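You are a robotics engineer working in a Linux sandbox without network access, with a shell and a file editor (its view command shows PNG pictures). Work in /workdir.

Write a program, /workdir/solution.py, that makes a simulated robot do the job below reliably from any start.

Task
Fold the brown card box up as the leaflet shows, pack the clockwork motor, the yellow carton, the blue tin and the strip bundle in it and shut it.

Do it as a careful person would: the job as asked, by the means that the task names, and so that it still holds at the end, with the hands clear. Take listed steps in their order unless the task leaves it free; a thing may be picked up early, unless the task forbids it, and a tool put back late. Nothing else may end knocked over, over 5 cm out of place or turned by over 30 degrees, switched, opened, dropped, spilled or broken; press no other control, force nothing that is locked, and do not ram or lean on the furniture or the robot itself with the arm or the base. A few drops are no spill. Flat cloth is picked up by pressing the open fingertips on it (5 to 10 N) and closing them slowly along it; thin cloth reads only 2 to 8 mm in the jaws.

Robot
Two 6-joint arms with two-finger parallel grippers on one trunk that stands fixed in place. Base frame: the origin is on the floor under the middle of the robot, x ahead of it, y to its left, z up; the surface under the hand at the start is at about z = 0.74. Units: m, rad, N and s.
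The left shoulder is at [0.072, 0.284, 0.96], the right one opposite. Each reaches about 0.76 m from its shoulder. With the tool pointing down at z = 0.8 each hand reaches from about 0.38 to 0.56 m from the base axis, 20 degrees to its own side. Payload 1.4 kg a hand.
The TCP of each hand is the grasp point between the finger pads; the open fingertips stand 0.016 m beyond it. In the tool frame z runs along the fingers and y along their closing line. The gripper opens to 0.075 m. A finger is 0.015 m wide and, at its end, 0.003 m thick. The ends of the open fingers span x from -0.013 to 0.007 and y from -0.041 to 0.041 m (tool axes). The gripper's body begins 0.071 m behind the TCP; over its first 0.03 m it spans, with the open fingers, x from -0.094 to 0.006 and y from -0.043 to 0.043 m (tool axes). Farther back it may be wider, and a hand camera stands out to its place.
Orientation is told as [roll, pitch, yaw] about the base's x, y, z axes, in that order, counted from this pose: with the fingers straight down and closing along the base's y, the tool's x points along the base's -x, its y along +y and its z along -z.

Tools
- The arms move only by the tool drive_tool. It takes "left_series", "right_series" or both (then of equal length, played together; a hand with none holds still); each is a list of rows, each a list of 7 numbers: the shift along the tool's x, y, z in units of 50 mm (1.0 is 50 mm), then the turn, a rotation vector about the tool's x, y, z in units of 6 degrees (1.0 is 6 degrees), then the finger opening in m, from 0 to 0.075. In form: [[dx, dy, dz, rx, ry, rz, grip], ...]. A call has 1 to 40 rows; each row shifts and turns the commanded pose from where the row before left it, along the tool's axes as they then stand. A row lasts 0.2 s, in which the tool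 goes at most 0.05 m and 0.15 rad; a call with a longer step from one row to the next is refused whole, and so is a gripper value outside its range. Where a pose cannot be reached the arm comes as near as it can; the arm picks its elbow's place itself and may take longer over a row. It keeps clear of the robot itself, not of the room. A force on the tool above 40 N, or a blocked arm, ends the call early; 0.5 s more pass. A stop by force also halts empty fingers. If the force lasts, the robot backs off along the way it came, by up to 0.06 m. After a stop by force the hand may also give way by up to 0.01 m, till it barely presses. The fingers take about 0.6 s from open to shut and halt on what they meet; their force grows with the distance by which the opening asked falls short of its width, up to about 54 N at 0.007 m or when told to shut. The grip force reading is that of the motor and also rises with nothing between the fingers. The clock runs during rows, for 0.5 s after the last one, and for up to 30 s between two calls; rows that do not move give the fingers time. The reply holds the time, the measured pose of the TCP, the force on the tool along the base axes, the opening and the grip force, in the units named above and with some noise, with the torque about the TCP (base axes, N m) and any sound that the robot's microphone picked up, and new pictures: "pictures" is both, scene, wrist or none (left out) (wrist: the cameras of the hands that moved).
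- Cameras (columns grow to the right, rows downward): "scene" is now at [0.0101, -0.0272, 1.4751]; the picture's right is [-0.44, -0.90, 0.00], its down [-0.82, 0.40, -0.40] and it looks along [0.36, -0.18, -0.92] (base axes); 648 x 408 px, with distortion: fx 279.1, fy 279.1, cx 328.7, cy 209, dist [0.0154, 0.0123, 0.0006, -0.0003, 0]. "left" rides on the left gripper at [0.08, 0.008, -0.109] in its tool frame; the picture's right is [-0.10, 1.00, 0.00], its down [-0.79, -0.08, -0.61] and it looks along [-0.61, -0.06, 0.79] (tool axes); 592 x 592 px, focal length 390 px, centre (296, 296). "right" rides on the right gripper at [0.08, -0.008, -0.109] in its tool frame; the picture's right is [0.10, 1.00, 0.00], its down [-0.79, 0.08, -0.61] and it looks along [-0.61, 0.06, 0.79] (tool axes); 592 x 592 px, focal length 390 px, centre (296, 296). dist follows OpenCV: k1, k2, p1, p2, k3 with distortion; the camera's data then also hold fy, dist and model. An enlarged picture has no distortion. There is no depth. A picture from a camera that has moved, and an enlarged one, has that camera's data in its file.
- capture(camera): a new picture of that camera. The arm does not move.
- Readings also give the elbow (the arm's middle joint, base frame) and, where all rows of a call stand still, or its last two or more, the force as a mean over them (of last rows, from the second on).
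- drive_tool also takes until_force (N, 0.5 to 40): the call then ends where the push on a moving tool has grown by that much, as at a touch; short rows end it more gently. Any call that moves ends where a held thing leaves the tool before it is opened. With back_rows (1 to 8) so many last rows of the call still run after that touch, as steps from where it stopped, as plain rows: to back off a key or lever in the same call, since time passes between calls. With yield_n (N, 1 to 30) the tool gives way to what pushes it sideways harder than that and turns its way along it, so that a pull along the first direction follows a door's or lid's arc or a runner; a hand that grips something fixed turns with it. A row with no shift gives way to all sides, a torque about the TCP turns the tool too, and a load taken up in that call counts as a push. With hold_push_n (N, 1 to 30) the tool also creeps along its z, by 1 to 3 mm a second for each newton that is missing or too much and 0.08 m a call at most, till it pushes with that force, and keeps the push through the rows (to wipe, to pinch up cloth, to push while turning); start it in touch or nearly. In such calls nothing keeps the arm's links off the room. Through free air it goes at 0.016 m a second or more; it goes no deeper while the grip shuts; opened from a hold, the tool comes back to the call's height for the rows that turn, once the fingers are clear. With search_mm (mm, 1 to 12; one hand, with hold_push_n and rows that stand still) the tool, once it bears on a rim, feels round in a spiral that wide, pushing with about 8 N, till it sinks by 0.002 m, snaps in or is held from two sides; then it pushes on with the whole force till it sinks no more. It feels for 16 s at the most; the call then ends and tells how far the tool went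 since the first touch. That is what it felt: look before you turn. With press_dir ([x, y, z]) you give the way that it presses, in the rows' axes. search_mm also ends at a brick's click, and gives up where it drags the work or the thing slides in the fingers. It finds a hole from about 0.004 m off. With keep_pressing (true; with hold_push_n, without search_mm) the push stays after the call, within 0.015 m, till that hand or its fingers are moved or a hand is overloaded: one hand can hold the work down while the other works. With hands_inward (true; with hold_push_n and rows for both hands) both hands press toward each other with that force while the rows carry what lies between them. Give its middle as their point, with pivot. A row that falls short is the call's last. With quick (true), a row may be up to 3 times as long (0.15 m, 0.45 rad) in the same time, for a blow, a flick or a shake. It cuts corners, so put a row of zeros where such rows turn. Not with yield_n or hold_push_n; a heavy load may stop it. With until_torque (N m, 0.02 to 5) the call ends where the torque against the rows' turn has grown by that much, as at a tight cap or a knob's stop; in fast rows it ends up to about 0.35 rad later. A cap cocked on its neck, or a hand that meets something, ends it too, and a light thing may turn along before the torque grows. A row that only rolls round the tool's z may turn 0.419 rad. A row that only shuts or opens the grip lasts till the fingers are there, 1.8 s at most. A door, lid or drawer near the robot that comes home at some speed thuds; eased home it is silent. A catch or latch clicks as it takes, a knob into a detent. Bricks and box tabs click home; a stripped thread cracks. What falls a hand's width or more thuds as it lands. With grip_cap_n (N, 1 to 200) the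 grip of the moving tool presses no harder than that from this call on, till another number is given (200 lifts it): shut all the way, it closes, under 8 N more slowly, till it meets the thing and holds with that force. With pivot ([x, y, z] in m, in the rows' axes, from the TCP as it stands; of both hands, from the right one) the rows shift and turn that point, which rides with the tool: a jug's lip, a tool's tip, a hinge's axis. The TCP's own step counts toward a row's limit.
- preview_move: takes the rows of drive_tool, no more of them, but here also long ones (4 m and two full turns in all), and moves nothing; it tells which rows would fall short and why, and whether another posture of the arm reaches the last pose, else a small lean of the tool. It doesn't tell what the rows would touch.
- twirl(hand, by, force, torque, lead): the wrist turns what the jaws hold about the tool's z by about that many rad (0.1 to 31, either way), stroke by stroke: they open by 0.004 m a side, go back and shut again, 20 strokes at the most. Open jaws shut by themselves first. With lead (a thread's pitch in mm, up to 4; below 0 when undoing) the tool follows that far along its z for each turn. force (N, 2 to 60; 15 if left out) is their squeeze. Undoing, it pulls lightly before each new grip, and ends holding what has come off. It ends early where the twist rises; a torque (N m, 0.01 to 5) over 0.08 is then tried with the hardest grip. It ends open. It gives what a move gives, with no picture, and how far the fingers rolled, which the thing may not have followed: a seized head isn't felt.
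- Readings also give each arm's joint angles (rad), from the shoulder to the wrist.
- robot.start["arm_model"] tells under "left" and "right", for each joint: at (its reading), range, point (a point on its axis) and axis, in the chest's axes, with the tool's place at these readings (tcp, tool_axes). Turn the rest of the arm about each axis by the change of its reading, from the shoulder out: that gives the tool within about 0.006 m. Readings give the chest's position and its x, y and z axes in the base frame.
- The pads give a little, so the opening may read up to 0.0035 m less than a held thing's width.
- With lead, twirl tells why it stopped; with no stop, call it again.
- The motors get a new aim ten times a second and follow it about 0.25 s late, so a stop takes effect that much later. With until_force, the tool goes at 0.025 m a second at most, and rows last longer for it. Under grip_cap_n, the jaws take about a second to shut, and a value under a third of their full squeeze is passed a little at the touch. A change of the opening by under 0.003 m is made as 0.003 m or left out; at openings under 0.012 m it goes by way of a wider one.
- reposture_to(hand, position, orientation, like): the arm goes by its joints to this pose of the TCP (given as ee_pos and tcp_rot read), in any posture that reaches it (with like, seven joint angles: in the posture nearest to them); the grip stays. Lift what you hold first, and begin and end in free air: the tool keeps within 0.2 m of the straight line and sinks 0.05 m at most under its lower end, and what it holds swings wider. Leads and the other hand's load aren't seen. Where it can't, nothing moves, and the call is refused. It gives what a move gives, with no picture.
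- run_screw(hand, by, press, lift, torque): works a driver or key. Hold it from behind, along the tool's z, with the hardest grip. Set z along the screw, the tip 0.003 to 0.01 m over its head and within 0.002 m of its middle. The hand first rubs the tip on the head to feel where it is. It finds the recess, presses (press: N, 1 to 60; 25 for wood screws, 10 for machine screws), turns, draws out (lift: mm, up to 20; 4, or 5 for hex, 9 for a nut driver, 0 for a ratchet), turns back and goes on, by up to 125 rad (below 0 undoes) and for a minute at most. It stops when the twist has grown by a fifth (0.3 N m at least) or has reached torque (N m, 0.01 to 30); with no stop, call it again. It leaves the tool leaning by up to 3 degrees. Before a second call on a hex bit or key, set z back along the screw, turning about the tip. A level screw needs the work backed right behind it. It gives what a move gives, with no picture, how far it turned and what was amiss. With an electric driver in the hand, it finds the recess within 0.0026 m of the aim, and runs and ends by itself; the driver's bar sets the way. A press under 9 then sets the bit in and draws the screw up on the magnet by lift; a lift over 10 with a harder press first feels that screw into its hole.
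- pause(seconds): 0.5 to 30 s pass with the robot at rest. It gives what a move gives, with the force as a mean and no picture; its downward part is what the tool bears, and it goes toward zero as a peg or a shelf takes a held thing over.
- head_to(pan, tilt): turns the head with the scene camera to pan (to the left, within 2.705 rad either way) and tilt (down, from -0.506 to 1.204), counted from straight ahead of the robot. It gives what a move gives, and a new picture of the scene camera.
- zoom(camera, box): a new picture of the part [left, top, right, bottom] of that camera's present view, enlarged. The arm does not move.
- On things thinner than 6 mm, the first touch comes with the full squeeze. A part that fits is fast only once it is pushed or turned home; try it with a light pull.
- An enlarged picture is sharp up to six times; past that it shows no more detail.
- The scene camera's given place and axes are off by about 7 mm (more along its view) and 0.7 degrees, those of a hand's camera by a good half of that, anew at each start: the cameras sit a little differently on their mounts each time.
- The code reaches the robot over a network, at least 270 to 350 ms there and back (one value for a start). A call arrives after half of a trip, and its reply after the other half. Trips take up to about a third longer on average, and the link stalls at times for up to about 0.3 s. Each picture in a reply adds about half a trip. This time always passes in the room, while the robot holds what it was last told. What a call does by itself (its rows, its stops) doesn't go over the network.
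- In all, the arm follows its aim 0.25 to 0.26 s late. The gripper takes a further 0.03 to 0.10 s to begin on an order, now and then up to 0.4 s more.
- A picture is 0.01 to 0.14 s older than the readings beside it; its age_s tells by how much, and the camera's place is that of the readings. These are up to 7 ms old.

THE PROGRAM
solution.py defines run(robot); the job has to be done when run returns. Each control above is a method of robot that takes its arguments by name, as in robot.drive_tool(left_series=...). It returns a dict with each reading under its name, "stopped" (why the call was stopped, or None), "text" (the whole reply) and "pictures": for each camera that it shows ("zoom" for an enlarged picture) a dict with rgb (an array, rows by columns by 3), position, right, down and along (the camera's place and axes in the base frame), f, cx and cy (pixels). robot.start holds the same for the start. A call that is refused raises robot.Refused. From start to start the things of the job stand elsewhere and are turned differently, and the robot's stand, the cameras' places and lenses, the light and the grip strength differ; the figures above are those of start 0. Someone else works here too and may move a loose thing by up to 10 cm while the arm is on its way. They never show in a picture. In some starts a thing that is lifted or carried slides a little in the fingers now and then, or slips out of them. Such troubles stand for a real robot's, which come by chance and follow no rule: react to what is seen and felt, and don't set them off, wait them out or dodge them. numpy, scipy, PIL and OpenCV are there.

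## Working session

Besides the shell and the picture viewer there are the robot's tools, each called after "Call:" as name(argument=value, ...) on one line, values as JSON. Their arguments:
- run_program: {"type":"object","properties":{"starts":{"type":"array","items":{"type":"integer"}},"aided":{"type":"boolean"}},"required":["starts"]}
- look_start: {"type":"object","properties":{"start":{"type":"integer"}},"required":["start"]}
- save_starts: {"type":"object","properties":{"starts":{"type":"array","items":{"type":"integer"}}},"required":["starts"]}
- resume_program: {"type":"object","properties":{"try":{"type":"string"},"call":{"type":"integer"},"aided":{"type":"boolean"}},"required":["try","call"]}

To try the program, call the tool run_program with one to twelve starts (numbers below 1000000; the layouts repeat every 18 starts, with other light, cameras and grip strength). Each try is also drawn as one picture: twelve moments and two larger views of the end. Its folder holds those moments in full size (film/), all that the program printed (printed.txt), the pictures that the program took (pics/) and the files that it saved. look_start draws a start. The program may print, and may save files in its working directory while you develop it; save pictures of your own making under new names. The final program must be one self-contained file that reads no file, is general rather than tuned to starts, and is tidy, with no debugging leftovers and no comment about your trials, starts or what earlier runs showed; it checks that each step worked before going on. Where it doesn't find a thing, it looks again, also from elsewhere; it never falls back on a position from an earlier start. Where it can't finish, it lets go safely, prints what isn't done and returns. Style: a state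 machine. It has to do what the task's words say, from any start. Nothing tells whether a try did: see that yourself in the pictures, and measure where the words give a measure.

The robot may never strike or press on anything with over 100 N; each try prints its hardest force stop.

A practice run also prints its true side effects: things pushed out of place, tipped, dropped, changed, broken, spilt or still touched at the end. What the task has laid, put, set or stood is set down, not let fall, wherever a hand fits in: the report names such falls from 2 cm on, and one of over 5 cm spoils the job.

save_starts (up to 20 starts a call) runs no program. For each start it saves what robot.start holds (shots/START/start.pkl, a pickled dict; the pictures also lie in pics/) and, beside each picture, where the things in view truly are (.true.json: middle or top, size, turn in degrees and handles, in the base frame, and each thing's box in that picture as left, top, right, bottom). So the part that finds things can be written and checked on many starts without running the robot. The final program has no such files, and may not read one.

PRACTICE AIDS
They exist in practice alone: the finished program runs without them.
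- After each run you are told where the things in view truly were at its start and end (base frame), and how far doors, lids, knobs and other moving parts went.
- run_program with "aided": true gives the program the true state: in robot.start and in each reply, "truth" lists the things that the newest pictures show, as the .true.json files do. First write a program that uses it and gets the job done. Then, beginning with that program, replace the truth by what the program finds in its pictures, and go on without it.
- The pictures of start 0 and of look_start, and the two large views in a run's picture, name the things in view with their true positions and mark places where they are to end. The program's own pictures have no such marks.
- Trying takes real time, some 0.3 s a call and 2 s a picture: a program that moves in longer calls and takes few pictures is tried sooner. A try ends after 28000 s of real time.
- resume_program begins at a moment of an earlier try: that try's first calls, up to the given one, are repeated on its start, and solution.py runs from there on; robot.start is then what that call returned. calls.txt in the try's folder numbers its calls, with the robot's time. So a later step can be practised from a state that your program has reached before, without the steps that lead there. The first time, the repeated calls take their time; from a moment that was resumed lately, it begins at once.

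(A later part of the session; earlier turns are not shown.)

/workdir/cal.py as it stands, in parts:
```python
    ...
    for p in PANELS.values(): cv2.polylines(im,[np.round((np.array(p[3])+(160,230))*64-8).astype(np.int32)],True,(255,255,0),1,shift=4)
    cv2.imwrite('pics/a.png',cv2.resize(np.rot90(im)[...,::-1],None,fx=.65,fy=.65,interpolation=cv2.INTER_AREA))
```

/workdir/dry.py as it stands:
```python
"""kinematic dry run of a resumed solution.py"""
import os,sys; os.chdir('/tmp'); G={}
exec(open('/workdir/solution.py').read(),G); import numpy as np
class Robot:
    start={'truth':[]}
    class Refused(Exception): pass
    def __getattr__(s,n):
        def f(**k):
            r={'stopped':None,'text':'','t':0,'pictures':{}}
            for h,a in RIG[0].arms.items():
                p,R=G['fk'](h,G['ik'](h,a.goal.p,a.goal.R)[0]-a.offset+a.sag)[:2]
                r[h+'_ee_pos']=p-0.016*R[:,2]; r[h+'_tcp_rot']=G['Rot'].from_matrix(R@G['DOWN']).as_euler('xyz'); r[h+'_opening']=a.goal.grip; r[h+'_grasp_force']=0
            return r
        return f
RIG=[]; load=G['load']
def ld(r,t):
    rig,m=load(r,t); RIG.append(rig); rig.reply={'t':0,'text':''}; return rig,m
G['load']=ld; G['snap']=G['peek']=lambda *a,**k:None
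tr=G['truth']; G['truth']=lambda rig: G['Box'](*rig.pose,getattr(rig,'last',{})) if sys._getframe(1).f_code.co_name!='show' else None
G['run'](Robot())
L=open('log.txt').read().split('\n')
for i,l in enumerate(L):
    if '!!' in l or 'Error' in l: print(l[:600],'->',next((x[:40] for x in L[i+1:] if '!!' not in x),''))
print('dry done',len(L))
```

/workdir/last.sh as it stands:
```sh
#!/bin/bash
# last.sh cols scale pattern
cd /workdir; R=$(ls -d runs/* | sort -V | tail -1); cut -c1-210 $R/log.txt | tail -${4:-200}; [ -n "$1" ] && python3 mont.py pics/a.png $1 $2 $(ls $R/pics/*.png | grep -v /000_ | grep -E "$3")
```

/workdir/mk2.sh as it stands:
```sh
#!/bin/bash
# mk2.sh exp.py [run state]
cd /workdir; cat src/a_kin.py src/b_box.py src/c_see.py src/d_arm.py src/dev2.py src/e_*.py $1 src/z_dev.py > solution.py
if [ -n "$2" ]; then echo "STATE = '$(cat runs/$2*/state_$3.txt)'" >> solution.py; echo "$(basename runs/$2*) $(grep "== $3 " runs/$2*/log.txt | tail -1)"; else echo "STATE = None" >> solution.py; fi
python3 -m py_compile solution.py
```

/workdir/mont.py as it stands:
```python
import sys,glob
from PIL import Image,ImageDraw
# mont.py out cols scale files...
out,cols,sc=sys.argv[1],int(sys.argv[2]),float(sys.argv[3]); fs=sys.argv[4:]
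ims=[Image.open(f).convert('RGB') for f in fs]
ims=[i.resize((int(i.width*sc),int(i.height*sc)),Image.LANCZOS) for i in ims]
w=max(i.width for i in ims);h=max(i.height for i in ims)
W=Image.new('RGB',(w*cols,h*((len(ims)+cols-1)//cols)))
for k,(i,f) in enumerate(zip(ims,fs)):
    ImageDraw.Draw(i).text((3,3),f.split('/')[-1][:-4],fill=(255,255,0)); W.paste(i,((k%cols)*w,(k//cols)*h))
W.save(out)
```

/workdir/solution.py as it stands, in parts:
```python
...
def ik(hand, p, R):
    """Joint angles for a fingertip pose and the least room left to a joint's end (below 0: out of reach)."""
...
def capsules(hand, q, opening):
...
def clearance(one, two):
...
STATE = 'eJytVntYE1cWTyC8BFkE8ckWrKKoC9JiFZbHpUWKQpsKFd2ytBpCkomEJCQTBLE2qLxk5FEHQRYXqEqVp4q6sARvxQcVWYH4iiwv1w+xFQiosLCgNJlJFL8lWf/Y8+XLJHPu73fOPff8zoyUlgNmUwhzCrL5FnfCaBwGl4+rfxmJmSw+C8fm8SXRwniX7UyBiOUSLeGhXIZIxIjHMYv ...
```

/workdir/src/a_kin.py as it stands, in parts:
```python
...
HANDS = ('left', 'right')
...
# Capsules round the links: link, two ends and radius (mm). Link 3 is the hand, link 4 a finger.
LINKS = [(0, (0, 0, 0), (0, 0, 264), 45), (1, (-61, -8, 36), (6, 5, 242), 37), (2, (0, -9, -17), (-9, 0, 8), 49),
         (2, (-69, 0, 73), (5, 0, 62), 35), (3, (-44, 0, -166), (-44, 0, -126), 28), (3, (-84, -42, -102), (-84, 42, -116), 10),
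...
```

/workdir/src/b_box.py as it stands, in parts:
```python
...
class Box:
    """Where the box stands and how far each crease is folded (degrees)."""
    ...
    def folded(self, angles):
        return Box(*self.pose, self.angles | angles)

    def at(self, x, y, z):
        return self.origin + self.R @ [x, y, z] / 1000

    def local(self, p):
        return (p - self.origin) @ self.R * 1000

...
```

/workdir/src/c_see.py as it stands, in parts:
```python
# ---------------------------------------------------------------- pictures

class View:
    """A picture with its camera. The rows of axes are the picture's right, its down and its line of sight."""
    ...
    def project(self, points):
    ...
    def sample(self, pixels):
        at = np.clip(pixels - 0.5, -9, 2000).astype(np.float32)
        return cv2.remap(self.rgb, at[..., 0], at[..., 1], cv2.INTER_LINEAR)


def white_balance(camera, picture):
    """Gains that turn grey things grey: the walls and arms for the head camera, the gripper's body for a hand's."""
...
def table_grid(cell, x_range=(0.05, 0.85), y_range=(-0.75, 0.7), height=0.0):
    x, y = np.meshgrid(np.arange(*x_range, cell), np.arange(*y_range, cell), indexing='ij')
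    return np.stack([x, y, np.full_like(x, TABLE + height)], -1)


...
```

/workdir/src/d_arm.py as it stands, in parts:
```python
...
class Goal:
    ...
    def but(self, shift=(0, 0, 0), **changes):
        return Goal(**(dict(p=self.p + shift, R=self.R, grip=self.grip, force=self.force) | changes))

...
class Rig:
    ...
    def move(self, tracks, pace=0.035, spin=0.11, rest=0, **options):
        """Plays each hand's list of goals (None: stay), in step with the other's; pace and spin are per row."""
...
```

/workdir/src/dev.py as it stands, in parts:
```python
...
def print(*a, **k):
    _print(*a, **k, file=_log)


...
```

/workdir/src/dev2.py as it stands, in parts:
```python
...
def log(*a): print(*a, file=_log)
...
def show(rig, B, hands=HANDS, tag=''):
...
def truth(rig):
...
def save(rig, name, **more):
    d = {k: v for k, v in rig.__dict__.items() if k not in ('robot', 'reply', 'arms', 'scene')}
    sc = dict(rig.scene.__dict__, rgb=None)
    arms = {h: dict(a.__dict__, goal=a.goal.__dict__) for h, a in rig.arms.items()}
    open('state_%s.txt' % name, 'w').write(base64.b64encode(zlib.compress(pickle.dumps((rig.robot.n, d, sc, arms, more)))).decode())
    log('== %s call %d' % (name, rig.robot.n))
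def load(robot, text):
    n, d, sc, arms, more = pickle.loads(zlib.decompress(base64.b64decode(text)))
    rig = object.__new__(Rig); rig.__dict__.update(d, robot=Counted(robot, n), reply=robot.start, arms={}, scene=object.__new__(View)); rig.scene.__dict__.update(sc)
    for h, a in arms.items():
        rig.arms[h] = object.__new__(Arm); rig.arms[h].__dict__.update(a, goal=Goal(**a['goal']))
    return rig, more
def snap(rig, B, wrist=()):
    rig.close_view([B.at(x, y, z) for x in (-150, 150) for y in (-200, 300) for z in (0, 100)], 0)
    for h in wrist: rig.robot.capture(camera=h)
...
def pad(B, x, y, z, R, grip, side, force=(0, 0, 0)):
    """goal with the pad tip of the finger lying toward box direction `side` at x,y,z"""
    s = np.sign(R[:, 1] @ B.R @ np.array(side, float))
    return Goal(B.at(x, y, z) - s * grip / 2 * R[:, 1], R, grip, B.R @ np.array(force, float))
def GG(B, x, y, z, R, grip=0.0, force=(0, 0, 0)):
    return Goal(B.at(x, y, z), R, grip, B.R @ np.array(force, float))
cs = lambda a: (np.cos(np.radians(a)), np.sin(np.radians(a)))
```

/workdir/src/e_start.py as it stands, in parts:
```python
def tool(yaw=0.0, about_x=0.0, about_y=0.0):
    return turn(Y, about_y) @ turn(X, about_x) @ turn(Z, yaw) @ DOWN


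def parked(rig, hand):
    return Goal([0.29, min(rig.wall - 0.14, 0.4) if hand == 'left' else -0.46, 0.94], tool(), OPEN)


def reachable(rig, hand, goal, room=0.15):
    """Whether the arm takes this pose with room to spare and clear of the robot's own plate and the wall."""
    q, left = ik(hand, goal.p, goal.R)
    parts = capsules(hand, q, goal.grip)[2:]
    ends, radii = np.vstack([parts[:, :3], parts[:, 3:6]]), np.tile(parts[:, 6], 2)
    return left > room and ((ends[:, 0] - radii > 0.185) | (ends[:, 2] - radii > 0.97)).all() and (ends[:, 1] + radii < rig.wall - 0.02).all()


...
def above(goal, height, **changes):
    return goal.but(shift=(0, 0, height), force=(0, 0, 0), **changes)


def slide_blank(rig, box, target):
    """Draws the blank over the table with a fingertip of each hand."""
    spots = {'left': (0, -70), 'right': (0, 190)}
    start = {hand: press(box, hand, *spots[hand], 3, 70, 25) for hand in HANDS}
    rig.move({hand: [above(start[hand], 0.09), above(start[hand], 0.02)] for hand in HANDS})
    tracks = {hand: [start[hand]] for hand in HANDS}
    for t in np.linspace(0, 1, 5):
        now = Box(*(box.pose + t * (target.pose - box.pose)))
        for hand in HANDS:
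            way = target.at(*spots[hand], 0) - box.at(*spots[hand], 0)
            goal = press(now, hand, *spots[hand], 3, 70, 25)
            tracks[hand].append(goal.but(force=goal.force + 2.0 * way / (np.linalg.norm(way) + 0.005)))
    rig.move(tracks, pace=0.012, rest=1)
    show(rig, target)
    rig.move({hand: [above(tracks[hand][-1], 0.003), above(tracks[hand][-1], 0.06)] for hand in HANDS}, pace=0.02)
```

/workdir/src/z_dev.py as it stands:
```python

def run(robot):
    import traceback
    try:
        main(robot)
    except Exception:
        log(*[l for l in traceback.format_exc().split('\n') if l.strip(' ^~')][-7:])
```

```bash
cd /workdir && cat > e2.py <<'EOF'
def main(robot):
    rig, more = load(robot, STATE)
    snap(rig, Box(0.388, 0.016, 184))
    B = truth(rig).folded({})
    hold = GG(B, 0, 45, 5, B.tool(90, -30, 10), 0, (0, 0, -18))
    y = -30
    rig.move({'right': [above(hold, 0.08), above(hold, 0.01)], 'left': [GG(B, -150, y, 80, B.tool(-90, 20, 0), 0.05)]})
    rig.move({'right': [hold]}, pace=0.01)
    for name, R, g, off in (('pad', B.tool(-90, 20, -7), 0.06, 0), ('back', B.tool(-90, 20, -5), 0.0, 3), ('back+', B.tool(-90, 20, 10), 0.0, 3), ('edge', B.tool(0, 0, 0), 0.0, 7)):
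        for N in (5, 10):
            B = truth(rig).folded({})
            P = lambda x, z, f=(0, 0, 0): pad(B, x - off, y, z, R, g, -X, f)
            rig.move({'left': [P(-156, 30), P(-156, 8)], 'right': [hold]})
            rig.move({'left': [P(-156, 0, (0, 0, -2)), P(-147, 0, (N, 0, -1.5))], 'right': [None, hold.but(force=B.R @ [-N / 2, 0, -18])]}, pace=0.008); show(rig, B, tag=name + str(N))
            out = []
            for a in (4, 8, 12, 16):
                c, s = cs(a)
                rig.move({'left': [P(-91.5 - 55 * c, 55 * s, (N, 0, a * 0.25))]}, pace=0.006); out.append(truth(rig).angles['far'])
                if a > 4 and out[-1] < 1: break
            show(rig, B, ['left'], str(out))
            rig.move({'left': [P(-150, 5), P(-156, 30)], 'right': [hold]}, pace=0.015)
EOF
./mk2.sh e2.py 021 flat; python3 dry.py
```

```text
021_start5 == flat call 19
   !! ik left 0 2 [ 0.42  1.44  0.24  1.39  1.22 -1.  ] -0.2 -> 0 back5 l[-155 -29 2]e[-5 1 2]F[6 -0 -2]
   !! ik left 0 10 [ 0.42  1.49  0.24  1.35  1.22 -1.  ] -0.18 -> 0 back5 l[-155 -29 2]e[-5 1 2]F[6 -0 -2]
   !! ik left 4 5 [ 0.42  1.44  0.24  1.39  1.22 -1.  ] -0.2 -> 0 back10 l[-159 -29 3]e[-9 1 3]F[11 -0 -
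   !! ik left 0 2 [ 0.42  1.44  0.24  1.39  1.22 -1.  ] -0.2 -> 0 back10 l[-159 -29 3]e[-9 1 3]F[11 -0 -
   !! ik left 0 15 [ 0.42  1.49  0.24  1.35  1.22 -1.  ] -0.18 -> 0 back10 l[-159 -29 3]e[-9 1 3]F[11 -0 -
   !! ik left 7 8 [ 0.42  1.44  0.24  1.39  1.22 -1.  ] -0.2 -> 0 back+5 l[-155 -29 3]e[-5 1 3]F[6 -0 -2
   !! ik left 14 16 [0.42 1.46 0.24 1.47 1.57 0.55] -0.56 -> 0 edge5 l[-123 -49 -2]e[31 -19 -2]F[6 -0
   !! ik left 0 8 [0.42 1.51 0.24 1.42 1.57 0.55] -0.54 -> 0 edge5 l[-123 -49 -2]e[31 -19 -2]F[6 -0
   !! ik left 0 3 [0.45 1.52 0.25 1.54 1.53 0.56] -0.47 -> 0 [0.0, 0.0] l[-118 -49 4]e[35 -19 -3]F[
   !! ik left 0 2 [0.45 1.5  0.25 1.55 1.52 0.56] -0.47 -> 0 [0.0, 0.0] l[-118 -49 4]e[35 -19 -3]F[
   !! ik left 4 5 [0.42 1.46 0.24 1.47 1.57 0.55] -0.56 -> 0 edge10 l[-127 -48 -1]e[27 -18 -1]F[11 
   !! ik left 0 2 [0.42 1.46 0.24 1.47 1.57 0.55] -0.56 -> 0 edge10 l[-127 -48 -1]e[27 -18 -1]F[11 
   !! ik left 0 13 [0.42 1.51 0.24 1.42 1.57 0.55] -0.54 -> 0 edge10 l[-127 -48 -1]e[27 -18 -1]F[11 
   !! ik left 0 3 [0.47 1.54 0.27 1.66 1.48 0.56] -0.47 -> 0 [0.0, 0.0] l[-118 -49 4]e[35 -19 -3]F[
   !! ik left 0 2 [0.47 1.52 0.26 1.67 1.47 0.56] -0.47 -> 0 [0.0, 0.0] l[-118 -49 4]e[35 -19 -3]F[
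   !! ik left 7 8 [0.42 1.46 0.24 1.47 1.57 0.55] -0.56 -> 
dry done 33
```

Call:
resume_program(try="021_start5", call=19, aided=true)

```text
start 5: the program ran to its end; ended at 157 s after 54 calls; force stops 0; side effects: spares box is still touched; picture: runs/024_start5/film.png
truly, at the start (base frame, m): brown card box middle [0.406, -0.016, 0.741], turned -170.0 degrees; brown card box inside top [0.406, -0.018, 0.743], turned -170.0 degrees; yellow carton middle [0.293, 0.322, 0.751], turned 83.0 degrees; blue tin middle [0.36, 0.245, 0.751], turned 101.0 degrees; strip bundle middle [0.418, -0.434, 0.748], turned 124.0 degrees; brown card box right back ear middle [0.307, -0.143, 0.741], turned to 0.0 degrees (shut 90.0, open 0.0); brown card box right front ear middle [0.27, 0.069, 0.741], turned to -0.0 degrees (shut 90.0, open 0.0); brown card box right lid wing middle [0.336, -0.248, 0.741], turned to 0.0 degrees (shut 90.0, open 0.0); brown card box right side middle [0.288, -0.037, 0.741], turned to 0.0 degrees (shut 90.0, open 0.0); brown card box back wall middle [0.425, -0.124, 0.741], turned to -0.0 degrees (shut 90.0, open 0.0); brown card box wall top middle [0.382, 0.122, 0.741], turned to -0.0 degrees (shut 90.0, open 0.0); brown card box inner wall middle [0.377, 0.152, 0.741], turned to -0.0 degrees (shut 90.0, open 0.0); brown card box front wall middle [0.387, 0.091, 0.741], turned to -0.0 degrees (shut 90.0, open 0.0); brown card box lid middle [0.442, -0.226, 0.741], turned to 0.0 degrees (shut 90.0, open 0.0); brown card box lid flap middle [0.459, -0.324, 0.741], turned to 0.0 degrees (shut 90.0, open 0.0); brown card box left back ear middle [0.542, -0.102, 0.741], turned to 0.0 degrees (shut 90.0, open 0.0)
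truly, at the end (base frame, m): brown card box middle [0.383, 0.015, 0.741], turned -174.0 degrees; clockwork motor middle [0.646, -0.328, 0.751], turned 173.0 degrees; brown card box inside top [0.383, 0.013, 0.743], turned -174.0 degrees; yellow carton middle [0.293, 0.322, 0.751], turned 83.0 degrees; blue tin middle [0.36, 0.245, 0.751], turned 101.0 degrees; brown card box back wall middle [0.394, -0.094, 0.742], turned to 0.0 degrees (shut 90.0, open 0.0); brown card box left front ear middle [0.49, 0.134, 0.743], turned to 0.0 degrees (shut 90.0, open 0.0); brown card box left side middle [0.501, 0.027, 0.743], turned to 2.3 degrees (shut 90.0, open 0.0); brown card box front wall middle [0.372, 0.124, 0.742], turned to 0.1 degrees (shut 90.0, open 0.0); brown card box wall top middle [0.368, 0.154, 0.742], turned to 0.0 degrees (shut 90.0, open 0.0); brown card box right back ear middle [0.276, -0.104, 0.742], turned to 0.0 degrees (shut 90.0, open 0.0); brown card box right side middle [0.264, 0.003, 0.742], turned to 0.0 degrees (shut 90.0, open 0.0); brown card box left back ear middle [0.512, -0.08, 0.743], turned to 0.1 degrees (shut 90.0, open 0.0); brown card box inner wall middle [0.365, 0.185, 0.742], turned to -0.0 degrees (shut 90.0, open 0.0); brown card box lid middle [0.405, -0.197, 0.742], turned to -0.0 degrees (shut 90.0, open 0.0); brown card box right lid wing middle [0.298, -0.212, 0.742], turned to 0.0 degrees (shut 90.0, open 0.0)
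truly, parts that move: brown card box right back ear turns from 90 (shut) to 0 (open) degrees: 0 at the start, 0 to 0 on the way, 0 at the end; brown card box right front ear turns from 90 (shut) to 0 (open) degrees: -0 at the start, -0 to -0 on the way, 0 at the end; brown card box right lid wing turns from 90 (shut) to 0 (open) degrees: 0 at the start, 0 to 0 on the way, 0 at the end; brown card box right side turns from 90 (shut) to 0 (open) degrees: 0 at the start, 0 to 0 on the way, 0 at the end; brown card box back wall turns from 90 (shut) to 0 (open) degrees: -0 at the start, -0 to -0 on the way, 0 at the end; brown card box wall top turns from 90 (shut) to 0 (open) degrees: -0 at the start, -0 to -0 on the way, 0 at the end; brown card box inner wall turns from 90 (shut) to 0 (open) degrees: -0 at the start, -0 to -0 on the way, -0 at the end; brown card box front wall turns from 90 (shut) to 0 (open) degrees: -0 at the start, -0 to 0.1 on the way, 0.1 at the end
```

```bash
cd /workdir && ./last.sh
```

```text
66 pad5 l[-115 -31 8]e[2 -1 4]F[5 0 -3]o60.0 r[1 49 10]e[0 4 5]F[-4 -1 -23] | 0 0 0
71 [0.1, 4.0, 9.4, 0.0] l[-83 -28 24]e[31 3 5]F[1 0 1]o59.7 | 0 -0 0
79 pad10 l[-118 -28 9]e[-0 2 5]F[10 0 -3]o60.6 r[2 50 9]e[2 5 4]F[-7 -1 -23] | -0 0 0
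84 [0.3, 2.2, 8.1, 14.4] l[-114 -31 22]e[0 -1 3]F[10 0 3]o60.6 | 0 -0 0 FS14
   !! ik left 0 2 [ 0.41  1.44  0.24  1.39  1.22 -1.  ] -0.19
   !! ik left 0 10 [ 0.41  1.49  0.24  1.35  1.22 -1.  ] -0.17
91 back5 l[-147 -29 5]e[3 1 5]F[4 0 -3] r[1 49 10]e[1 4 5]F[-4 -1 -22] | -0 -0 0 FS2
96 [2.7, 6.2, 1.3, 1.3] l[-113 -29 24]e[34 1 9]F[-1 1 0] | -0 -0 0
   !! ik left 5 6 [ 0.41  1.44  0.24  1.39  1.22 -1.  ] -0.19
   !! ik left 0 2 [ 0.41  1.44  0.24  1.39  1.22 -1.  ] -0.19
   !! ik left 0 15 [ 0.41  1.49  0.24  1.35  1.22 -1.  ] -0.17
103 back10 l[-149 -27 5]e[1 3 5]F[10 -0 -3] r[3 50 9]e[2 4 4]F[-7 -1 -23] | 0 0 0
109 [1.6, 7.5, 13.1, 17.8] l[-145 -30 20]e[2 0 5]F[9 0 3] | 1 -0 1 FS18
   !! ik left 7 8 [ 0.41  1.44  0.24  1.39  1.22 -1.  ] -0.19
116 back+5 l[-152 -30 4]e[-2 0 4]F[5 0 -3] r[1 49 10]e[1 3 5]F[-4 -1 -22] | -0 -0 -0 FS2
122 [2.6, 4.8, 10.0, 4.3] l[-121 -27 15]e[27 3 -1]F[1 0 1] | -0 -0 -0 FS4
129 back+10 l[-150 -25 6]e[-0 5 6]F[9 -0 -3] r[2 50 9]e[1 3 4]F[-6 -1 -22] | -0 -0 0 FS3
135 [2.9, 6.7, 12.0, 4.2] l[-82 -27 8]e[65 3 -7]F[1 0 -0] | 0 -0 0 FS4
   !! ik left 14 16 [0.41 1.46 0.24 1.47 1.57 0.54] -0.53
   !! ik left 0 8 [0.41 1.51 0.24 1.42 1.57 0.54] -0.51
144 edge5 l[-111 -49 5]e[43 -19 5]F[4 0 -4] r[1 49 10]e[-1 2 5]F[-4 -1 -22] | 0 0 0
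   !! ik left 0 3 [0.44 1.52 0.25 1.54 1.52 0.55] -0.44
   !! ik left 0 2 [0.44 1.5  0.25 1.55 1.52 0.55] -0.44
   !! ik left 0 2 [0.44 1.49 0.24 1.57 1.52 0.55] -0.44
   !! ik left 0 2 [0.44 1.47 0.24 1.58 1.51 0.55] -0.44
150 [2.5, 2.5, 2.5, 2.5] l[-83 -48 22]e[69 -18 7]F[0 -0 1] | 0 0 0 FS2
   !! ik left 5 6 [0.41 1.46 0.24 1.47 1.57 0.54] -0.53
   !! ik left 0 2 [0.41 1.46 0.24 1.47 1.57 0.54] -0.53
   !! ik left 0 13 [0.41 1.51 0.24 1.42 1.57 0.54] -0.51
CUT None ['left hand out of reach, approached as far as the arm can: row 13 (row 13: joint 4 at its end (1 is at the shoulder); short by 0.006 m and 0.035 rad)']
  File "solution.py", line 792, in run     main(robot)   File "solution.py", line 780, in main     rig.move({'left': [P(-156, 0, (0, 0, -2)), P(-147, 0, (N, 0, -1.5))], 'right': [None, hold.but(force=B.R @ [-N 
```

```bash
cd /workdir
cat > t.py <<'EOF'
import glob,json,pickle
src=''.join(open('src/'+f).read() for f in ['a_kin.py','b_box.py','c_see.py'])
exec(src)
from PIL import Image
ims=[]
for k in [16,13,0,9,17,6,8,4]:
    s=pickle.load(open(f'shots/{k}/start.pkl','rb'))
    v=View(s['pictures']['scene'],white_balance('scene',s['pictures']['scene']))
    c=0.003
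    g=table_grid(c,(0.05,0.85),(-0.65,0.55))
    im=np.clip(v.sample(v.project(g))*1.4,0,255).astype(np.uint8)[::-1,::-1].copy()
    H,W=im.shape[:2]
    for x in np.arange(0.1,0.85,0.1):
        r=int(H-1-(x-0.05)/c); im[r,::4]=(255,255,0); cv2.putText(im,'%.1f'%x,(0,r),0,0.35,(255,255,0))
    for y in np.arange(-0.6,0.55,0.2):
        r=int(W-1-(y+0.65)/c); im[::4,r]=(255,255,0); cv2.putText(im,'%.1f'%y,(r,H-3),0,0.35,(255,255,0))
    cv2.putText(im,str(k),(W-30,20),0,0.6,(255,0,0),2)
    ims.append(im)
Image.fromarray(np.vstack([np.hstack(ims[:4]),np.hstack(ims[4:])])).save('pics/a.png')
EOF
python3 t.py
```

```text
(no output)
```

View /workdir/pics/a.png

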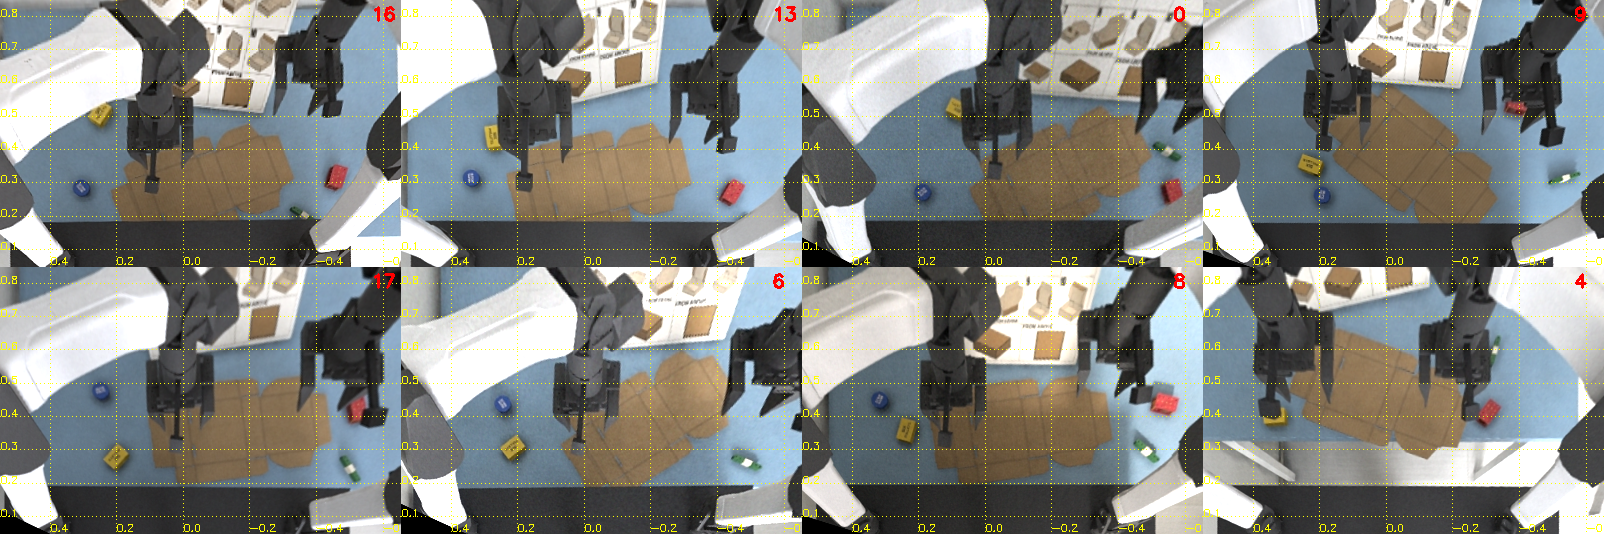

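```bash
cd /workdir
python3 - <<'EOF'
import re
s=open('/workdir/src/e_start.py').read()
s=s.replace("def slide_blank(rig, box, target):","def slide_blank(rig, box, target, push=7.0):").replace("*spots[hand], 3, 70, 25)","*spots[hand], push, 70, 25)").replace("goal.force + 2.0 * way","goal.force + 0.45 * push * way")
open('/workdir/src/e_start.py','w').write(s)
EOF
cat > e2.py <<'EOF'
def main(robot):
    rig, more = load(robot, STATE)
    snap(rig, Box(0.388, 0.016, 184))
    B = truth(rig).folded({})
    slide_blank(rig, B, Box(0.425, -0.02, 180))
    rig.move({h: [parked(rig, h)] for h in HANDS})
    snap(rig, B); B = truth(rig).folded({}); log(B.pose * [1000, 1000, 1]); rig.pose = B.pose
    save(rig, 'flat')
    hold = GG(B, -115, 0, 5, B.tool(-90, 25, 10), 0, (0, 0, -12))
    g = 0.05; y = 0
    R = lambda t: B.tool(90, -10, t)
    rig.move({'left': [above(hold, 0.08), above(hold, 0.01)], 'right': [pad(B, 156, y, 80, R(8), g, X), pad(B, 156, y, 10, R(8), g, X)]})
    rig.move({'left': [hold], 'right': [pad(B, 156, y, 0, R(8), g, X, (0, 0, -2))]}, pace=0.01); show(rig, B)
    rig.move({'right': [pad(B, 147, y, 0, R(8), g, X, (-6, 0, -1.5))], 'left': [hold.but(force=B.R @ [2, 0, -12])]}, pace=0.006); show(rig, B)
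    def lift(a, t, d, N):
        c, s = cs(a); f = min(1.2, a * 0.07 + 0.3)
        p = B.local(B.at(-91.5 + 238 * c, y, 238 * s) + d / 1000 * R(t)[:, 2])
        n = np.array([-cs(t)[0], 0, cs(t)[1]])
        return pad(B, *p, R(t), g, X, N * n + f * np.array([-s, 0, c]))
    for a, t, d, N in ((4, 10, 0, 6), (8, 20, 0, 5), (14, 35, 3, 3), (22, 45, 10, 1), (32, 50, 20, 0), (42, 48, 30, 0)):
        rig.move({'right': [lift(a, t, d, N)]}, pace=0.012); show(rig, B)
        if a in (14, 42): snap(rig, B, ['right'])
    save(rig, 'up')
EOF
./mk2.sh e2.py 021 flat; python3 dry.py
```

```text
021_start5 == flat call 19
dry done 13
```

Call:
resume_program(try="021_start5", call=19, aided=true)

```text
start 5: the program ran to its end; ended at 88 s after 17 calls; force stops 0; side effects: spares box left side is still touched; picture: runs/025_start5/film.png
truly, at the start (base frame, m): brown card box middle [0.406, -0.016, 0.741], turned -170.0 degrees; brown card box inside top [0.406, -0.018, 0.743], turned -170.0 degrees; yellow carton middle [0.293, 0.322, 0.751], turned 83.0 degrees; blue tin middle [0.36, 0.245, 0.751], turned 101.0 degrees; strip bundle middle [0.418, -0.434, 0.748], turned 124.0 degrees; brown card box right back ear middle [0.307, -0.143, 0.741], turned to 0.0 degrees (shut 90.0, open 0.0); brown card box right front ear middle [0.27, 0.069, 0.741], turned to -0.0 degrees (shut 90.0, open 0.0); brown card box right lid wing middle [0.336, -0.248, 0.741], turned to 0.0 degrees (shut 90.0, open 0.0); brown card box right side middle [0.288, -0.037, 0.741], turned to 0.0 degrees (shut 90.0, open 0.0); brown card box back wall middle [0.425, -0.124, 0.741], turned to -0.0 degrees (shut 90.0, open 0.0); brown card box wall top middle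 [0.382, 0.122, 0.741], turned to -0.0 degrees (shut 90.0, open 0.0); brown card box inner wall middle [0.377, 0.152, 0.741], turned to -0.0 degrees (shut 90.0, open 0.0); brown card box front wall middle [0.387, 0.091, 0.741], turned to -0.0 degrees (shut 90.0, open 0.0); brown card box lid middle [0.442, -0.226, 0.741], turned to 0.0 degrees (shut 90.0, open 0.0); brown card box lid flap middle [0.459, -0.324, 0.741], turned to 0.0 degrees (shut 90.0, open 0.0); brown card box left back ear middle [0.542, -0.102, 0.741], turned to 0.0 degrees (shut 90.0, open 0.0)
truly, at the end (base frame, m): brown card box middle [0.412, -0.012, 0.742], turned -178.0 degrees; clockwork motor middle [0.646, -0.328, 0.751], turned 173.0 degrees; brown card box inside top [0.412, -0.014, 0.743], turned -178.0 degrees; yellow carton middle [0.293, 0.322, 0.751], turned 83.0 degrees; blue tin middle [0.36, 0.245, 0.751], turned 101.0 degrees; brown card box left side middle [0.531, -0.008, 0.741], turned to -0.0 degrees (shut 90.0, open 0.0); brown card box left front ear middle [0.528, 0.099, 0.742], turned to 0.1 degrees (shut 90.0, open 0.0); brown card box left back ear middle [0.535, -0.116, 0.742], turned to 0.1 degrees (shut 90.0, open 0.0); brown card box front wall middle [0.409, 0.097, 0.742], turned to 0.0 degrees (shut 90.0, open 0.0); brown card box back wall middle [0.416, -0.121, 0.741], turned to -0.0 degrees (shut 90.0, open 0.0); brown card box wall top middle [0.408, 0.128, 0.742], turned to -0.0 degrees (shut 90.0, open 0.0); brown card box right side middle [0.293, -0.016, 0.742], turned to 0.3 degrees (shut 90.0, open 0.0); brown card box inner wall middle [0.407, 0.158, 0.742], turned to -0.0 degrees (shut 90.0, open 0.0); brown card box right front ear middle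 [0.29, 0.091, 0.742], turned to 0.6 degrees (shut 90.0, open 0.0); leaflet middle [0.721, -0.022, 0.873], turned -95.0 degrees; brown card box right back ear middle [0.297, -0.124, 0.742], turned to 1.4 degrees (shut 90.0, open 0.0)
truly, parts that move: brown card box right back ear turns from 90 (shut) to 0 (open) degrees: 0 at the start, 0 to 1.4 on the way, 1.4 at the end; brown card box right front ear turns from 90 (shut) to 0 (open) degrees: -0 at the start, -0 to 0.6 on the way, 0.6 at the end; brown card box right lid wing turns from 90 (shut) to 0 (open) degrees: 0 at the start, 0 to 0.1 on the way, 0.1 at the end; brown card box right side turns from 90 (shut) to 0 (open) degrees: 0 at the start, 0 to 3.9 on the way, 0.3 at the end; brown card box back wall turns from 90 (shut) to 0 (open) degrees: -0 at the start, -0.1 to 3.4 on the way, -0 at the end; brown card box wall top turns from 90 (shut) to 0 (open) degrees: -0 at the start, -0 to -0 on the way, -0 at the end; brown card box inner wall turns from 90 (shut) to 0 (open) degrees: -0 at the start, -0 to -0 on the way, -0 at the end; brown card box front wall turns from 90 (shut) to 0 (open) degrees: -0 at the start, -0 to 1.3 on the way, 0 at the end
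```

```bash
cd /workdir && ./last.sh 3 0.7 'zoom|right'
```

```text
62 l[16 -83 7]e[16 -13 2]F[-4 4 -11] r[6 190 6]e[6 0 1]F[-2 2 -8] | 9 -11 2
[416.4  -9.5 182.2]
== flat call 25
75 l[-112 -3 9]e[3 -3 4]F[-0 1 -14] r[132 1 7]e[1 1 4]F[-1 -0 -5]o51.9 | -0 -0 -0
78 l[-111 -2 9]e[4 -2 4]F[2 1 -14] r[123 3 6]e[1 3 3]F[-7 -0 -3]o49.5 | -0 -0 -0
80 l[-111 -2 9]e[4 -2 4]F[2 1 -14] r[123 3 20]e[1 3 -1]F[-6 -0 2]o49.5 | -1 -0 -0/3 FS3
81 l[-111 -2 9]e[4 -2 4]F[2 1 -14] r[122 3 42]e[2 3 0]F[-6 -1 1]o49.5 | -1 -0 -0/7 FS7 NS2 BW2
83 l[-112 -2 9]e[3 -2 4]F[2 1 -14] r[121 3 68]e[4 3 -2]F[-5 -1 2]o49.2 | -3 -0 -0/12 FS12 NS4 BW3
85 l[-111 -2 9]e[4 -2 4]F[2 1 -14] r[100 -8 109]e[-5 -6 9]F[-1 0 0]o48.9 | -0 -0 -0
86 l[-111 -2 9]e[4 -2 4]F[2 1 -14] r[77 -6 136]e[-3 -2 4]F[-0 0 0]o48.9 | -0 -0 -0
CUT None ['right hand out of reach, approached as far as the arm can: row 4 (row 4: the arm would meet the other arm; short by 0.011 m and 0.017 rad)']
  File "solution.py", line 794, in run     main(robot)   File "solution.py", line 787, in main     rig.move({'right': [lift(a, t, d, N)]}, pace=0.012); show(rig, B)   File "solution.py", line 527, in move     r
```

```bash
cd /workdir && python3 mont.py pics/a.png 3 0.8 $(ls runs/025*/pics/*.png | tail -3)
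```

```text
(no output)
```

View /workdir/pics/a.png

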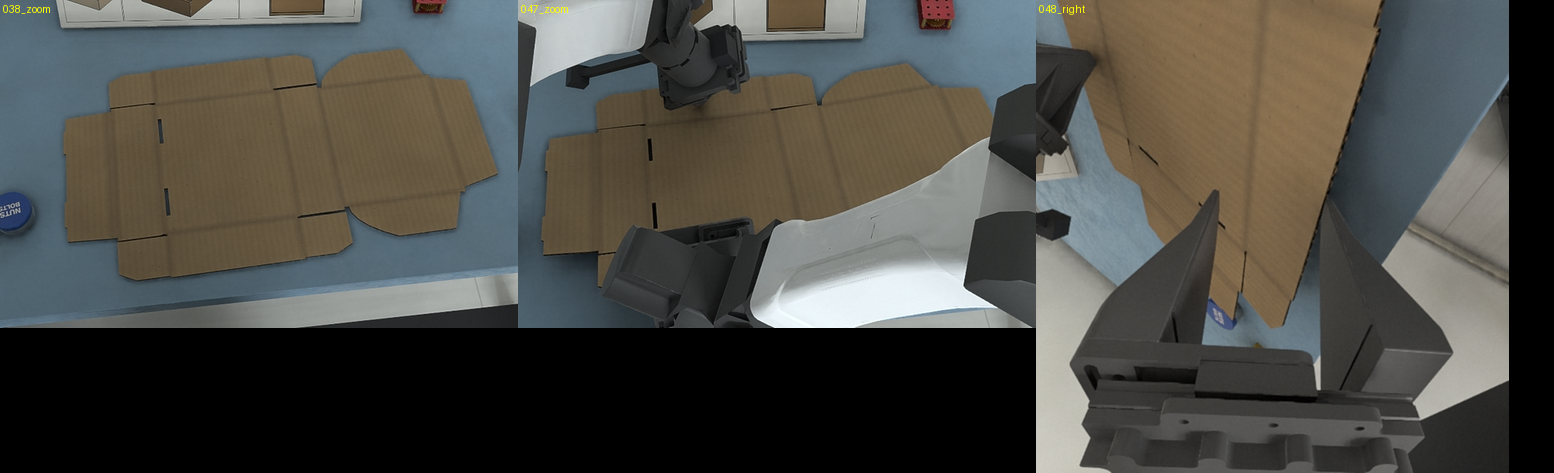

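```bash
cd /workdir && cat > t.py <<'EOF'
import os; os.chdir('/tmp')
exec(open('/workdir/solution.py').read())
np.set_printoptions(precision=3)
B=Box(0.4164,-0.0095,182.2)
hold = GG(B, -115, 0, 5, B.tool(-90, 25, 10), 0, (0, 0, -12))
ql=ik('left',hold.p,hold.R)[0]
for a,t,d in ((22,45,10),(32,50,20),(42,48,30)):
    R=B.tool(90,-10,t); c,s=cs(a)
    p=B.local(B.at(-91.5 + 238 * c, 0, 238 * s) + d / 1000 * R[:, 2]); g=pad(B,*p,R,0.05,X)
    qr=ik('right',g.p,g.R)[0]
    A,C=capsules('left',ql,0),capsules('right',qr,0.05)
    D=np.array([[clearance(A[i:i+1],C[j:j+1]) for j in range(len(C))] for i in range(len(A))])
    i,j=np.unravel_index(D.argmin(),D.shape); print(a,D.min(),i,j,A[i],C[j])
EOF
python3 t.py; tail -3 runs/025*/calls.txt
```

```text
22 0.07619216035399008 0 3 [0.077 0.29  0.96  0.274 0.168 1.087 0.045] [ 0.201  0.048  1.01   0.175 -0.015  0.98   0.035]
32 0.06428457305825429 0 3 [0.077 0.29  0.96  0.274 0.168 1.087 0.045] [ 0.215  0.046  1.036  0.189 -0.013  0.999  0.035]
42 0.0448669950804339 0 3 [0.077 0.29  0.96  0.274 0.168 1.087 0.045] [ 0.256  0.046  1.068  0.224 -0.01   1.03   0.035]
34 85.0 s drive_tool
35 86.4 s drive_tool
36 88.1 s drive_tool
```

```bash
cd /workdir && ls runs/025*/film runs/025*/pics | tr '\n' ' '; python3 - <<'EOF'
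from PIL import Image
import glob
f=sorted(glob.glob('/workdir/runs/025*/film/*.png'))[-1]
print(f); Image.open(f).save('/workdir/pics/a.png')
EOF
cat fitcol.py | head -60
```

```text
runs/025_start5/film: 00_49s.png 01_53s.png 02_53s.png 03_62s.png 04_67s.png 05_67s.png 06_72s.png 07_72s.png 08_78s.png 09_84s.png 10_84s.png 11_88s.png  runs/025_start5/pics: 030_scene.json 030_scene.png 031_zoom.json 031_zoom.png 038_zoom.json 038_zoom.png 047_zoom.json 047_zoom.png 048_right.json 048_right.png /workdir/runs/025_start5/film/11_88s.png
import sys,json,re,collections; sys.path.insert(0,'src')
from kin import *
from scipy.optimize import least_squares
D=json.load(open('runs/006_start8/prev.json'))
def frames(h,q):
    p,R,(sh,el,w4,w5)=fk(h,q)
    az=-SIDE[h]*q[0]; n=np.array([-np.sin(az),np.cos(az),0])
    F=[]
    for a,b in [(sh,el),(el,w4),(w4,w5)]:
        z=unit(b-a); F.append((a,np.column_stack([np.cross(n,z),n,z])))
    F.append((p,R))
    return np.array([f[0] for f in F]),np.array([f[1] for f in F])
S=[]
for d in D:
    m=re.search(r'row (\d+): the arm would meet the other arm; short by ([\d.]+) m and ([\d.]+)',d['text'])
    p,R=np.array(d['G'][0]),np.array(d['G'][1])
    qr=np.delete(d['qr'],2)
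    if m and int(m[1])>1:
        k=int(m[1])-1; y=0.312-0.008*k+float(m[2]); typ=0
    elif d['text'].startswith('every'): y=0; typ=1
    else: continue
    ql,mg=ik('left',p+[0,y,0],R)
    if mg<0: continue
    S.append((frames('left',ql),frames('right',qr),d['grip'],typ))
PL=np.array([s[0][0] for s in S]);RL=np.array([s[0][1] for s in S]);PR=np.array([s[1][0] for s in S]);RR=np.array([s[1][1] for s in S])
G=np.array([s[2] for s in S]);TY=np.array([s[3] for s in S]); print(len(S),(TY==0).sum())
# link, a, b, r, mirror-y (finger), 
C0=[(0,[0,0,0],[0,0,.264],.045),(1,[-.03,0,.03],[-.0,0,.25],.04),(2,[0,-.02,0],[0,.02,0],.04),(2,[-.05,0,.07],[0,0,.07],.04),
(3,[-.044,0,-.15],[-.044,0,-.11],.04),(3,[-.08,-.03,-.085],[-.08,.03,-.085],.025),(3,[-.01,-.03,-.085],[-.01,.03,-.085],.025),(3,[.085,0,-.12],[-.02,0,-.13],.025),(3,[.085,0,-.12],[.085,0,-.11],.03),
(4,[0,0.002,0.01],[-.005,.012,-.06],.012),(4,[-.01,0.002,0.0],[-.055,.012,-.06],.012)]
x0=np.concatenate([np.r_[c[1],c[2],c[3]] for c in C0])
def caps(x,P,R,s):
    x=x.reshape(-1,7); A=[];B=[];r=[]
    for c,v in zip(C0,x):
        if c[0]<4:
            m=np.array([1,s if c[0]==3 else 1,1])
            A.append(P[:,c[0]]+R[:,c[0]]@(v[:3]*m));B.append(P[:,c[0]]+R[:,c[0]]@(v[3:6]*m));r.append(v[6])
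        else:
            for m in (1,-1):
                o=P[:,3]+R[:,3,:,1]*(m*G/2)[:,None]
                A.append(o+R[:,3]@(v[:3]*[1,m,1]));B.append(o+R[:,3]@(v[3:6]*[1,m,1]));r.append(v[6])
    return np.stack(A,1),np.stack(B,1),np.array(r)
def segd(A,B,C,E):
    d1=(B-A)[:,:,None];d2=(E-C)[:,None];r=A[:,:,None]-C[:,None]
    a=(d1*d1).sum(-1)+1e-12;e=(d2*d2).sum(-1)+1e-12;f=(d2*r).sum(-1);c=(d1*r).sum(-1);b=(d1*d2).sum(-1)
    s=np.clip((b*f-c*e)/(a*e-b*b+1e-14),0,1);t=np.clip((b*s+f)/e,0,1);s=np.clip((b*t-c)/a,0,1)
    return np.linalg.norm(r+d1*s[...,None]-d2*t[...,None],axis=-1)
def dist(x):
    A,B,r=caps(x,PL,RL,1);C,E,r2=caps(x,PR,RR,-1)
    return (segd(A,B,C,E)-r[:,None]-r2[None]).reshape(len(S),-1)
def res(x):
    d=dist(x).min(1); d=np.where(TY==1,np.minimum(d,0),d)
    return np.r_[d*1000,(x-x0)*1000*0.15]
r=res(x0)[:len(S)]; print(np.percentile(r[TY==0],[2,10,50,90,98]).round(1))
o=least_squares(res,x0,loss='soft_l1',f_scale=3,max_nfev=60,x_scale=0.01)
r=res(o.x)[:len(S)]; print(np.percentile(r[TY==0],[1,5,25,50,75,95,99]).round(1),np.percentile(r[TY==1],[1,5,25]).round(1))
for c,v in zip(C0,o.x.reshape(-1,7)): print(c[0],(v*1000).round(0))
k=dist(o.x).argmin(1)[TY==0]; print(collections.Counter(np.r_[k//13,k%13].tolist()))
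```

View /workdir/pics/a.png

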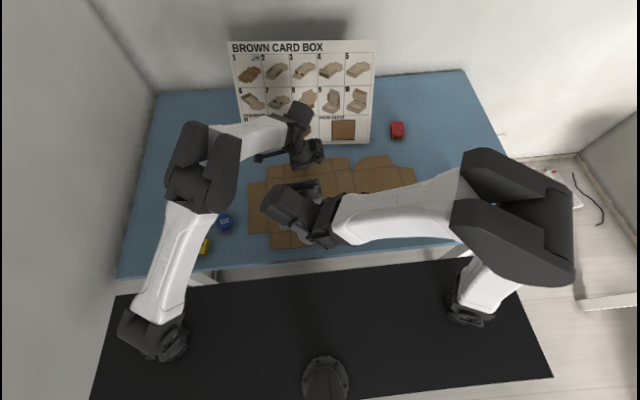

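```bash
cd /workdir && sed -i 's/^LINKS = \[(0, (0, 0, 0), (0, 0, 264), 45), /LINKS = [(0, (0, 0, 0), (0, 0, 264), 45), (0, (0, 0, 250), (0, 0, 264), 90), /' src/a_kin.py && sed -i 's/capsules(hand, q, goal.grip)\[2:\]/capsules(hand, q, goal.grip)[3:]/' src/e_start.py && cat > e2.py <<'EOF'
def main(robot):
    rig, more = load(robot, STATE)
    B = Box(*rig.pose); snap(rig, B)
    hold = GG(B, -115, 0, 5, B.tool(-90, 25, 10), 0, (0, 0, -12))
    g = 0.05; y = 0
    R = lambda t, l=10: B.tool(90, -l, t)
    rig.move({'left': [above(hold, 0.08), above(hold, 0.01)], 'right': [pad(B, 156, y, 80, R(8), g, X), pad(B, 156, y, 10, R(8), g, X)]})
    rig.move({'left': [hold], 'right': [pad(B, 156, y, 0, R(8), g, X, (0, 0, -2))]}, pace=0.01); show(rig, B)
    rig.move({'right': [pad(B, 147, y, 0, R(8), g, X, (-6, 0, -1.5))], 'left': [hold.but(force=B.R @ [2, 0, -12])]}, pace=0.006); show(rig, B)
    def lift(a, t, d, N, l):
        c, s = cs(a); f = min(1.2, a * 0.07 + 0.3)
        p = B.local(B.at(-91.5 + 238 * c, y, 238 * s) + d / 1000 * R(t, 0)[:, 2])
        return pad(B, *p, R(t, l), g, X, N * np.array([-c, 0, -s]) + f * np.array([-s, 0, c]))
    for k in ((5, 15, 0, 6, 10), (10, 30, 0, 6, 12), (15, 45, 0, 6, 15), (22, 52, 12, 4, 20), (32, 52, 28, 0, 25), (42, 48, 30, 0, 25)):
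        rig.move({'right': [lift(*k)]}, pace=0.015); show(rig, B)
        if k[0] in (22, 42): snap(rig, B, ['right'])
    save(rig, 'up')
EOF
./mk2.sh e2.py 025 flat; python3 dry.py
```

```text
025_start5 == flat call 25
dry done 10
```

Call:
resume_program(try="025_start5", call=25, aided=true)

```text
start 5: the program ran to its end; ended at 90 s after 14 calls; force stops 0; side effects: spares box left side is still touched; picture: runs/026_start5/film.png
truly, at the start (base frame, m): brown card box middle [0.406, -0.016, 0.741], turned -170.0 degrees; brown card box inside top [0.406, -0.018, 0.743], turned -170.0 degrees; yellow carton middle [0.293, 0.322, 0.751], turned 83.0 degrees; blue tin middle [0.36, 0.245, 0.751], turned 101.0 degrees; strip bundle middle [0.418, -0.434, 0.748], turned 124.0 degrees; brown card box right back ear middle [0.307, -0.143, 0.741], turned to 0.0 degrees (shut 90.0, open 0.0); brown card box right front ear middle [0.27, 0.069, 0.741], turned to -0.0 degrees (shut 90.0, open 0.0); brown card box right lid wing middle [0.336, -0.248, 0.741], turned to 0.0 degrees (shut 90.0, open 0.0); brown card box right side middle [0.288, -0.037, 0.741], turned to 0.0 degrees (shut 90.0, open 0.0); brown card box back wall middle [0.425, -0.124, 0.741], turned to -0.0 degrees (shut 90.0, open 0.0); brown card box wall top middle [0.382, 0.122, 0.741], turned to -0.0 degrees (shut 90.0, open 0.0); brown card box inner wall middle [0.377, 0.152, 0.741], turned to -0.0 degrees (shut 90.0, open 0.0); brown card box front wall middle [0.387, 0.091, 0.741], turned to -0.0 degrees (shut 90.0, open 0.0); brown card box lid middle [0.442, -0.226, 0.741], turned to 0.0 degrees (shut 90.0, open 0.0); brown card box lid flap middle [0.459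, -0.324, 0.741], turned to 0.0 degrees (shut 90.0, open 0.0); brown card box left back ear middle [0.542, -0.102, 0.741], turned to 0.0 degrees (shut 90.0, open 0.0)
truly, at the end (base frame, m): brown card box middle [0.413, -0.012, 0.742], turned -178.0 degrees; clockwork motor middle [0.646, -0.328, 0.751], turned 173.0 degrees; brown card box inside top [0.413, -0.014, 0.743], turned -178.0 degrees; yellow carton middle [0.293, 0.322, 0.751], turned 83.0 degrees; blue tin middle [0.36, 0.245, 0.751], turned 101.0 degrees; strip bundle middle [0.418, -0.434, 0.748], turned 124.0 degrees; brown card box left side middle [0.532, -0.008, 0.741], turned to -0.0 degrees (shut 90.0, open 0.0); brown card box left front ear middle [0.528, 0.099, 0.742], turned to 0.0 degrees (shut 90.0, open 0.0); brown card box left back ear middle [0.535, -0.116, 0.742], turned to 0.0 degrees (shut 90.0, open 0.0); brown card box front wall middle [0.409, 0.097, 0.742], turned to 0.1 degrees (shut 90.0, open 0.0); brown card box back wall middle [0.417, -0.122, 0.741], turned to -0.0 degrees (shut 90.0, open 0.0); brown card box wall top middle [0.408, 0.128, 0.742], turned to -0.0 degrees (shut 90.0, open 0.0); brown card box right side middle [0.294, -0.017, 0.742], turned to 0.4 degrees (shut 90.0, open 0.0); brown card box inner wall middle [0.407, 0.158, 0.742], turned to -0.0 degrees (shut 90.0, open 0.0); leaflet middle [0.721, -0.022, 0.873], turned -95.0 degrees; brown card box right back ear middle [0.298, -0.124, 0.742], turned to 0.0 degrees (shut 90.0, open 0.0)
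truly, parts that move: brown card box right back ear turns from 90 (shut) to 0 (open) degrees: 0 at the start, 0 to 0 on the way, 0 at the end; brown card box right front ear turns from 90 (shut) to 0 (open) degrees: -0 at the start, -0 to 0.2 on the way, 0.2 at the end; brown card box right lid wing turns from 90 (shut) to 0 (open) degrees: 0 at the start, 0 to 0.1 on the way, 0.1 at the end; brown card box right side turns from 90 (shut) to 0 (open) degrees: 0 at the start, 0 to 4.4 on the way, 0.4 at the end; brown card box back wall turns from 90 (shut) to 0 (open) degrees: -0 at the start, -0.1 to 3.5 on the way, -0 at the end; brown card box wall top turns from 90 (shut) to 0 (open) degrees: -0 at the start, -0 to -0 on the way, -0 at the end; brown card box inner wall turns from 90 (shut) to 0 (open) degrees: -0 at the start, -0 to -0 on the way, -0 at the end; brown card box front wall turns from 90 (shut) to 0 (open) degrees: -0 at the start, -0 to 1.3 on the way, 0.1 at the end
```

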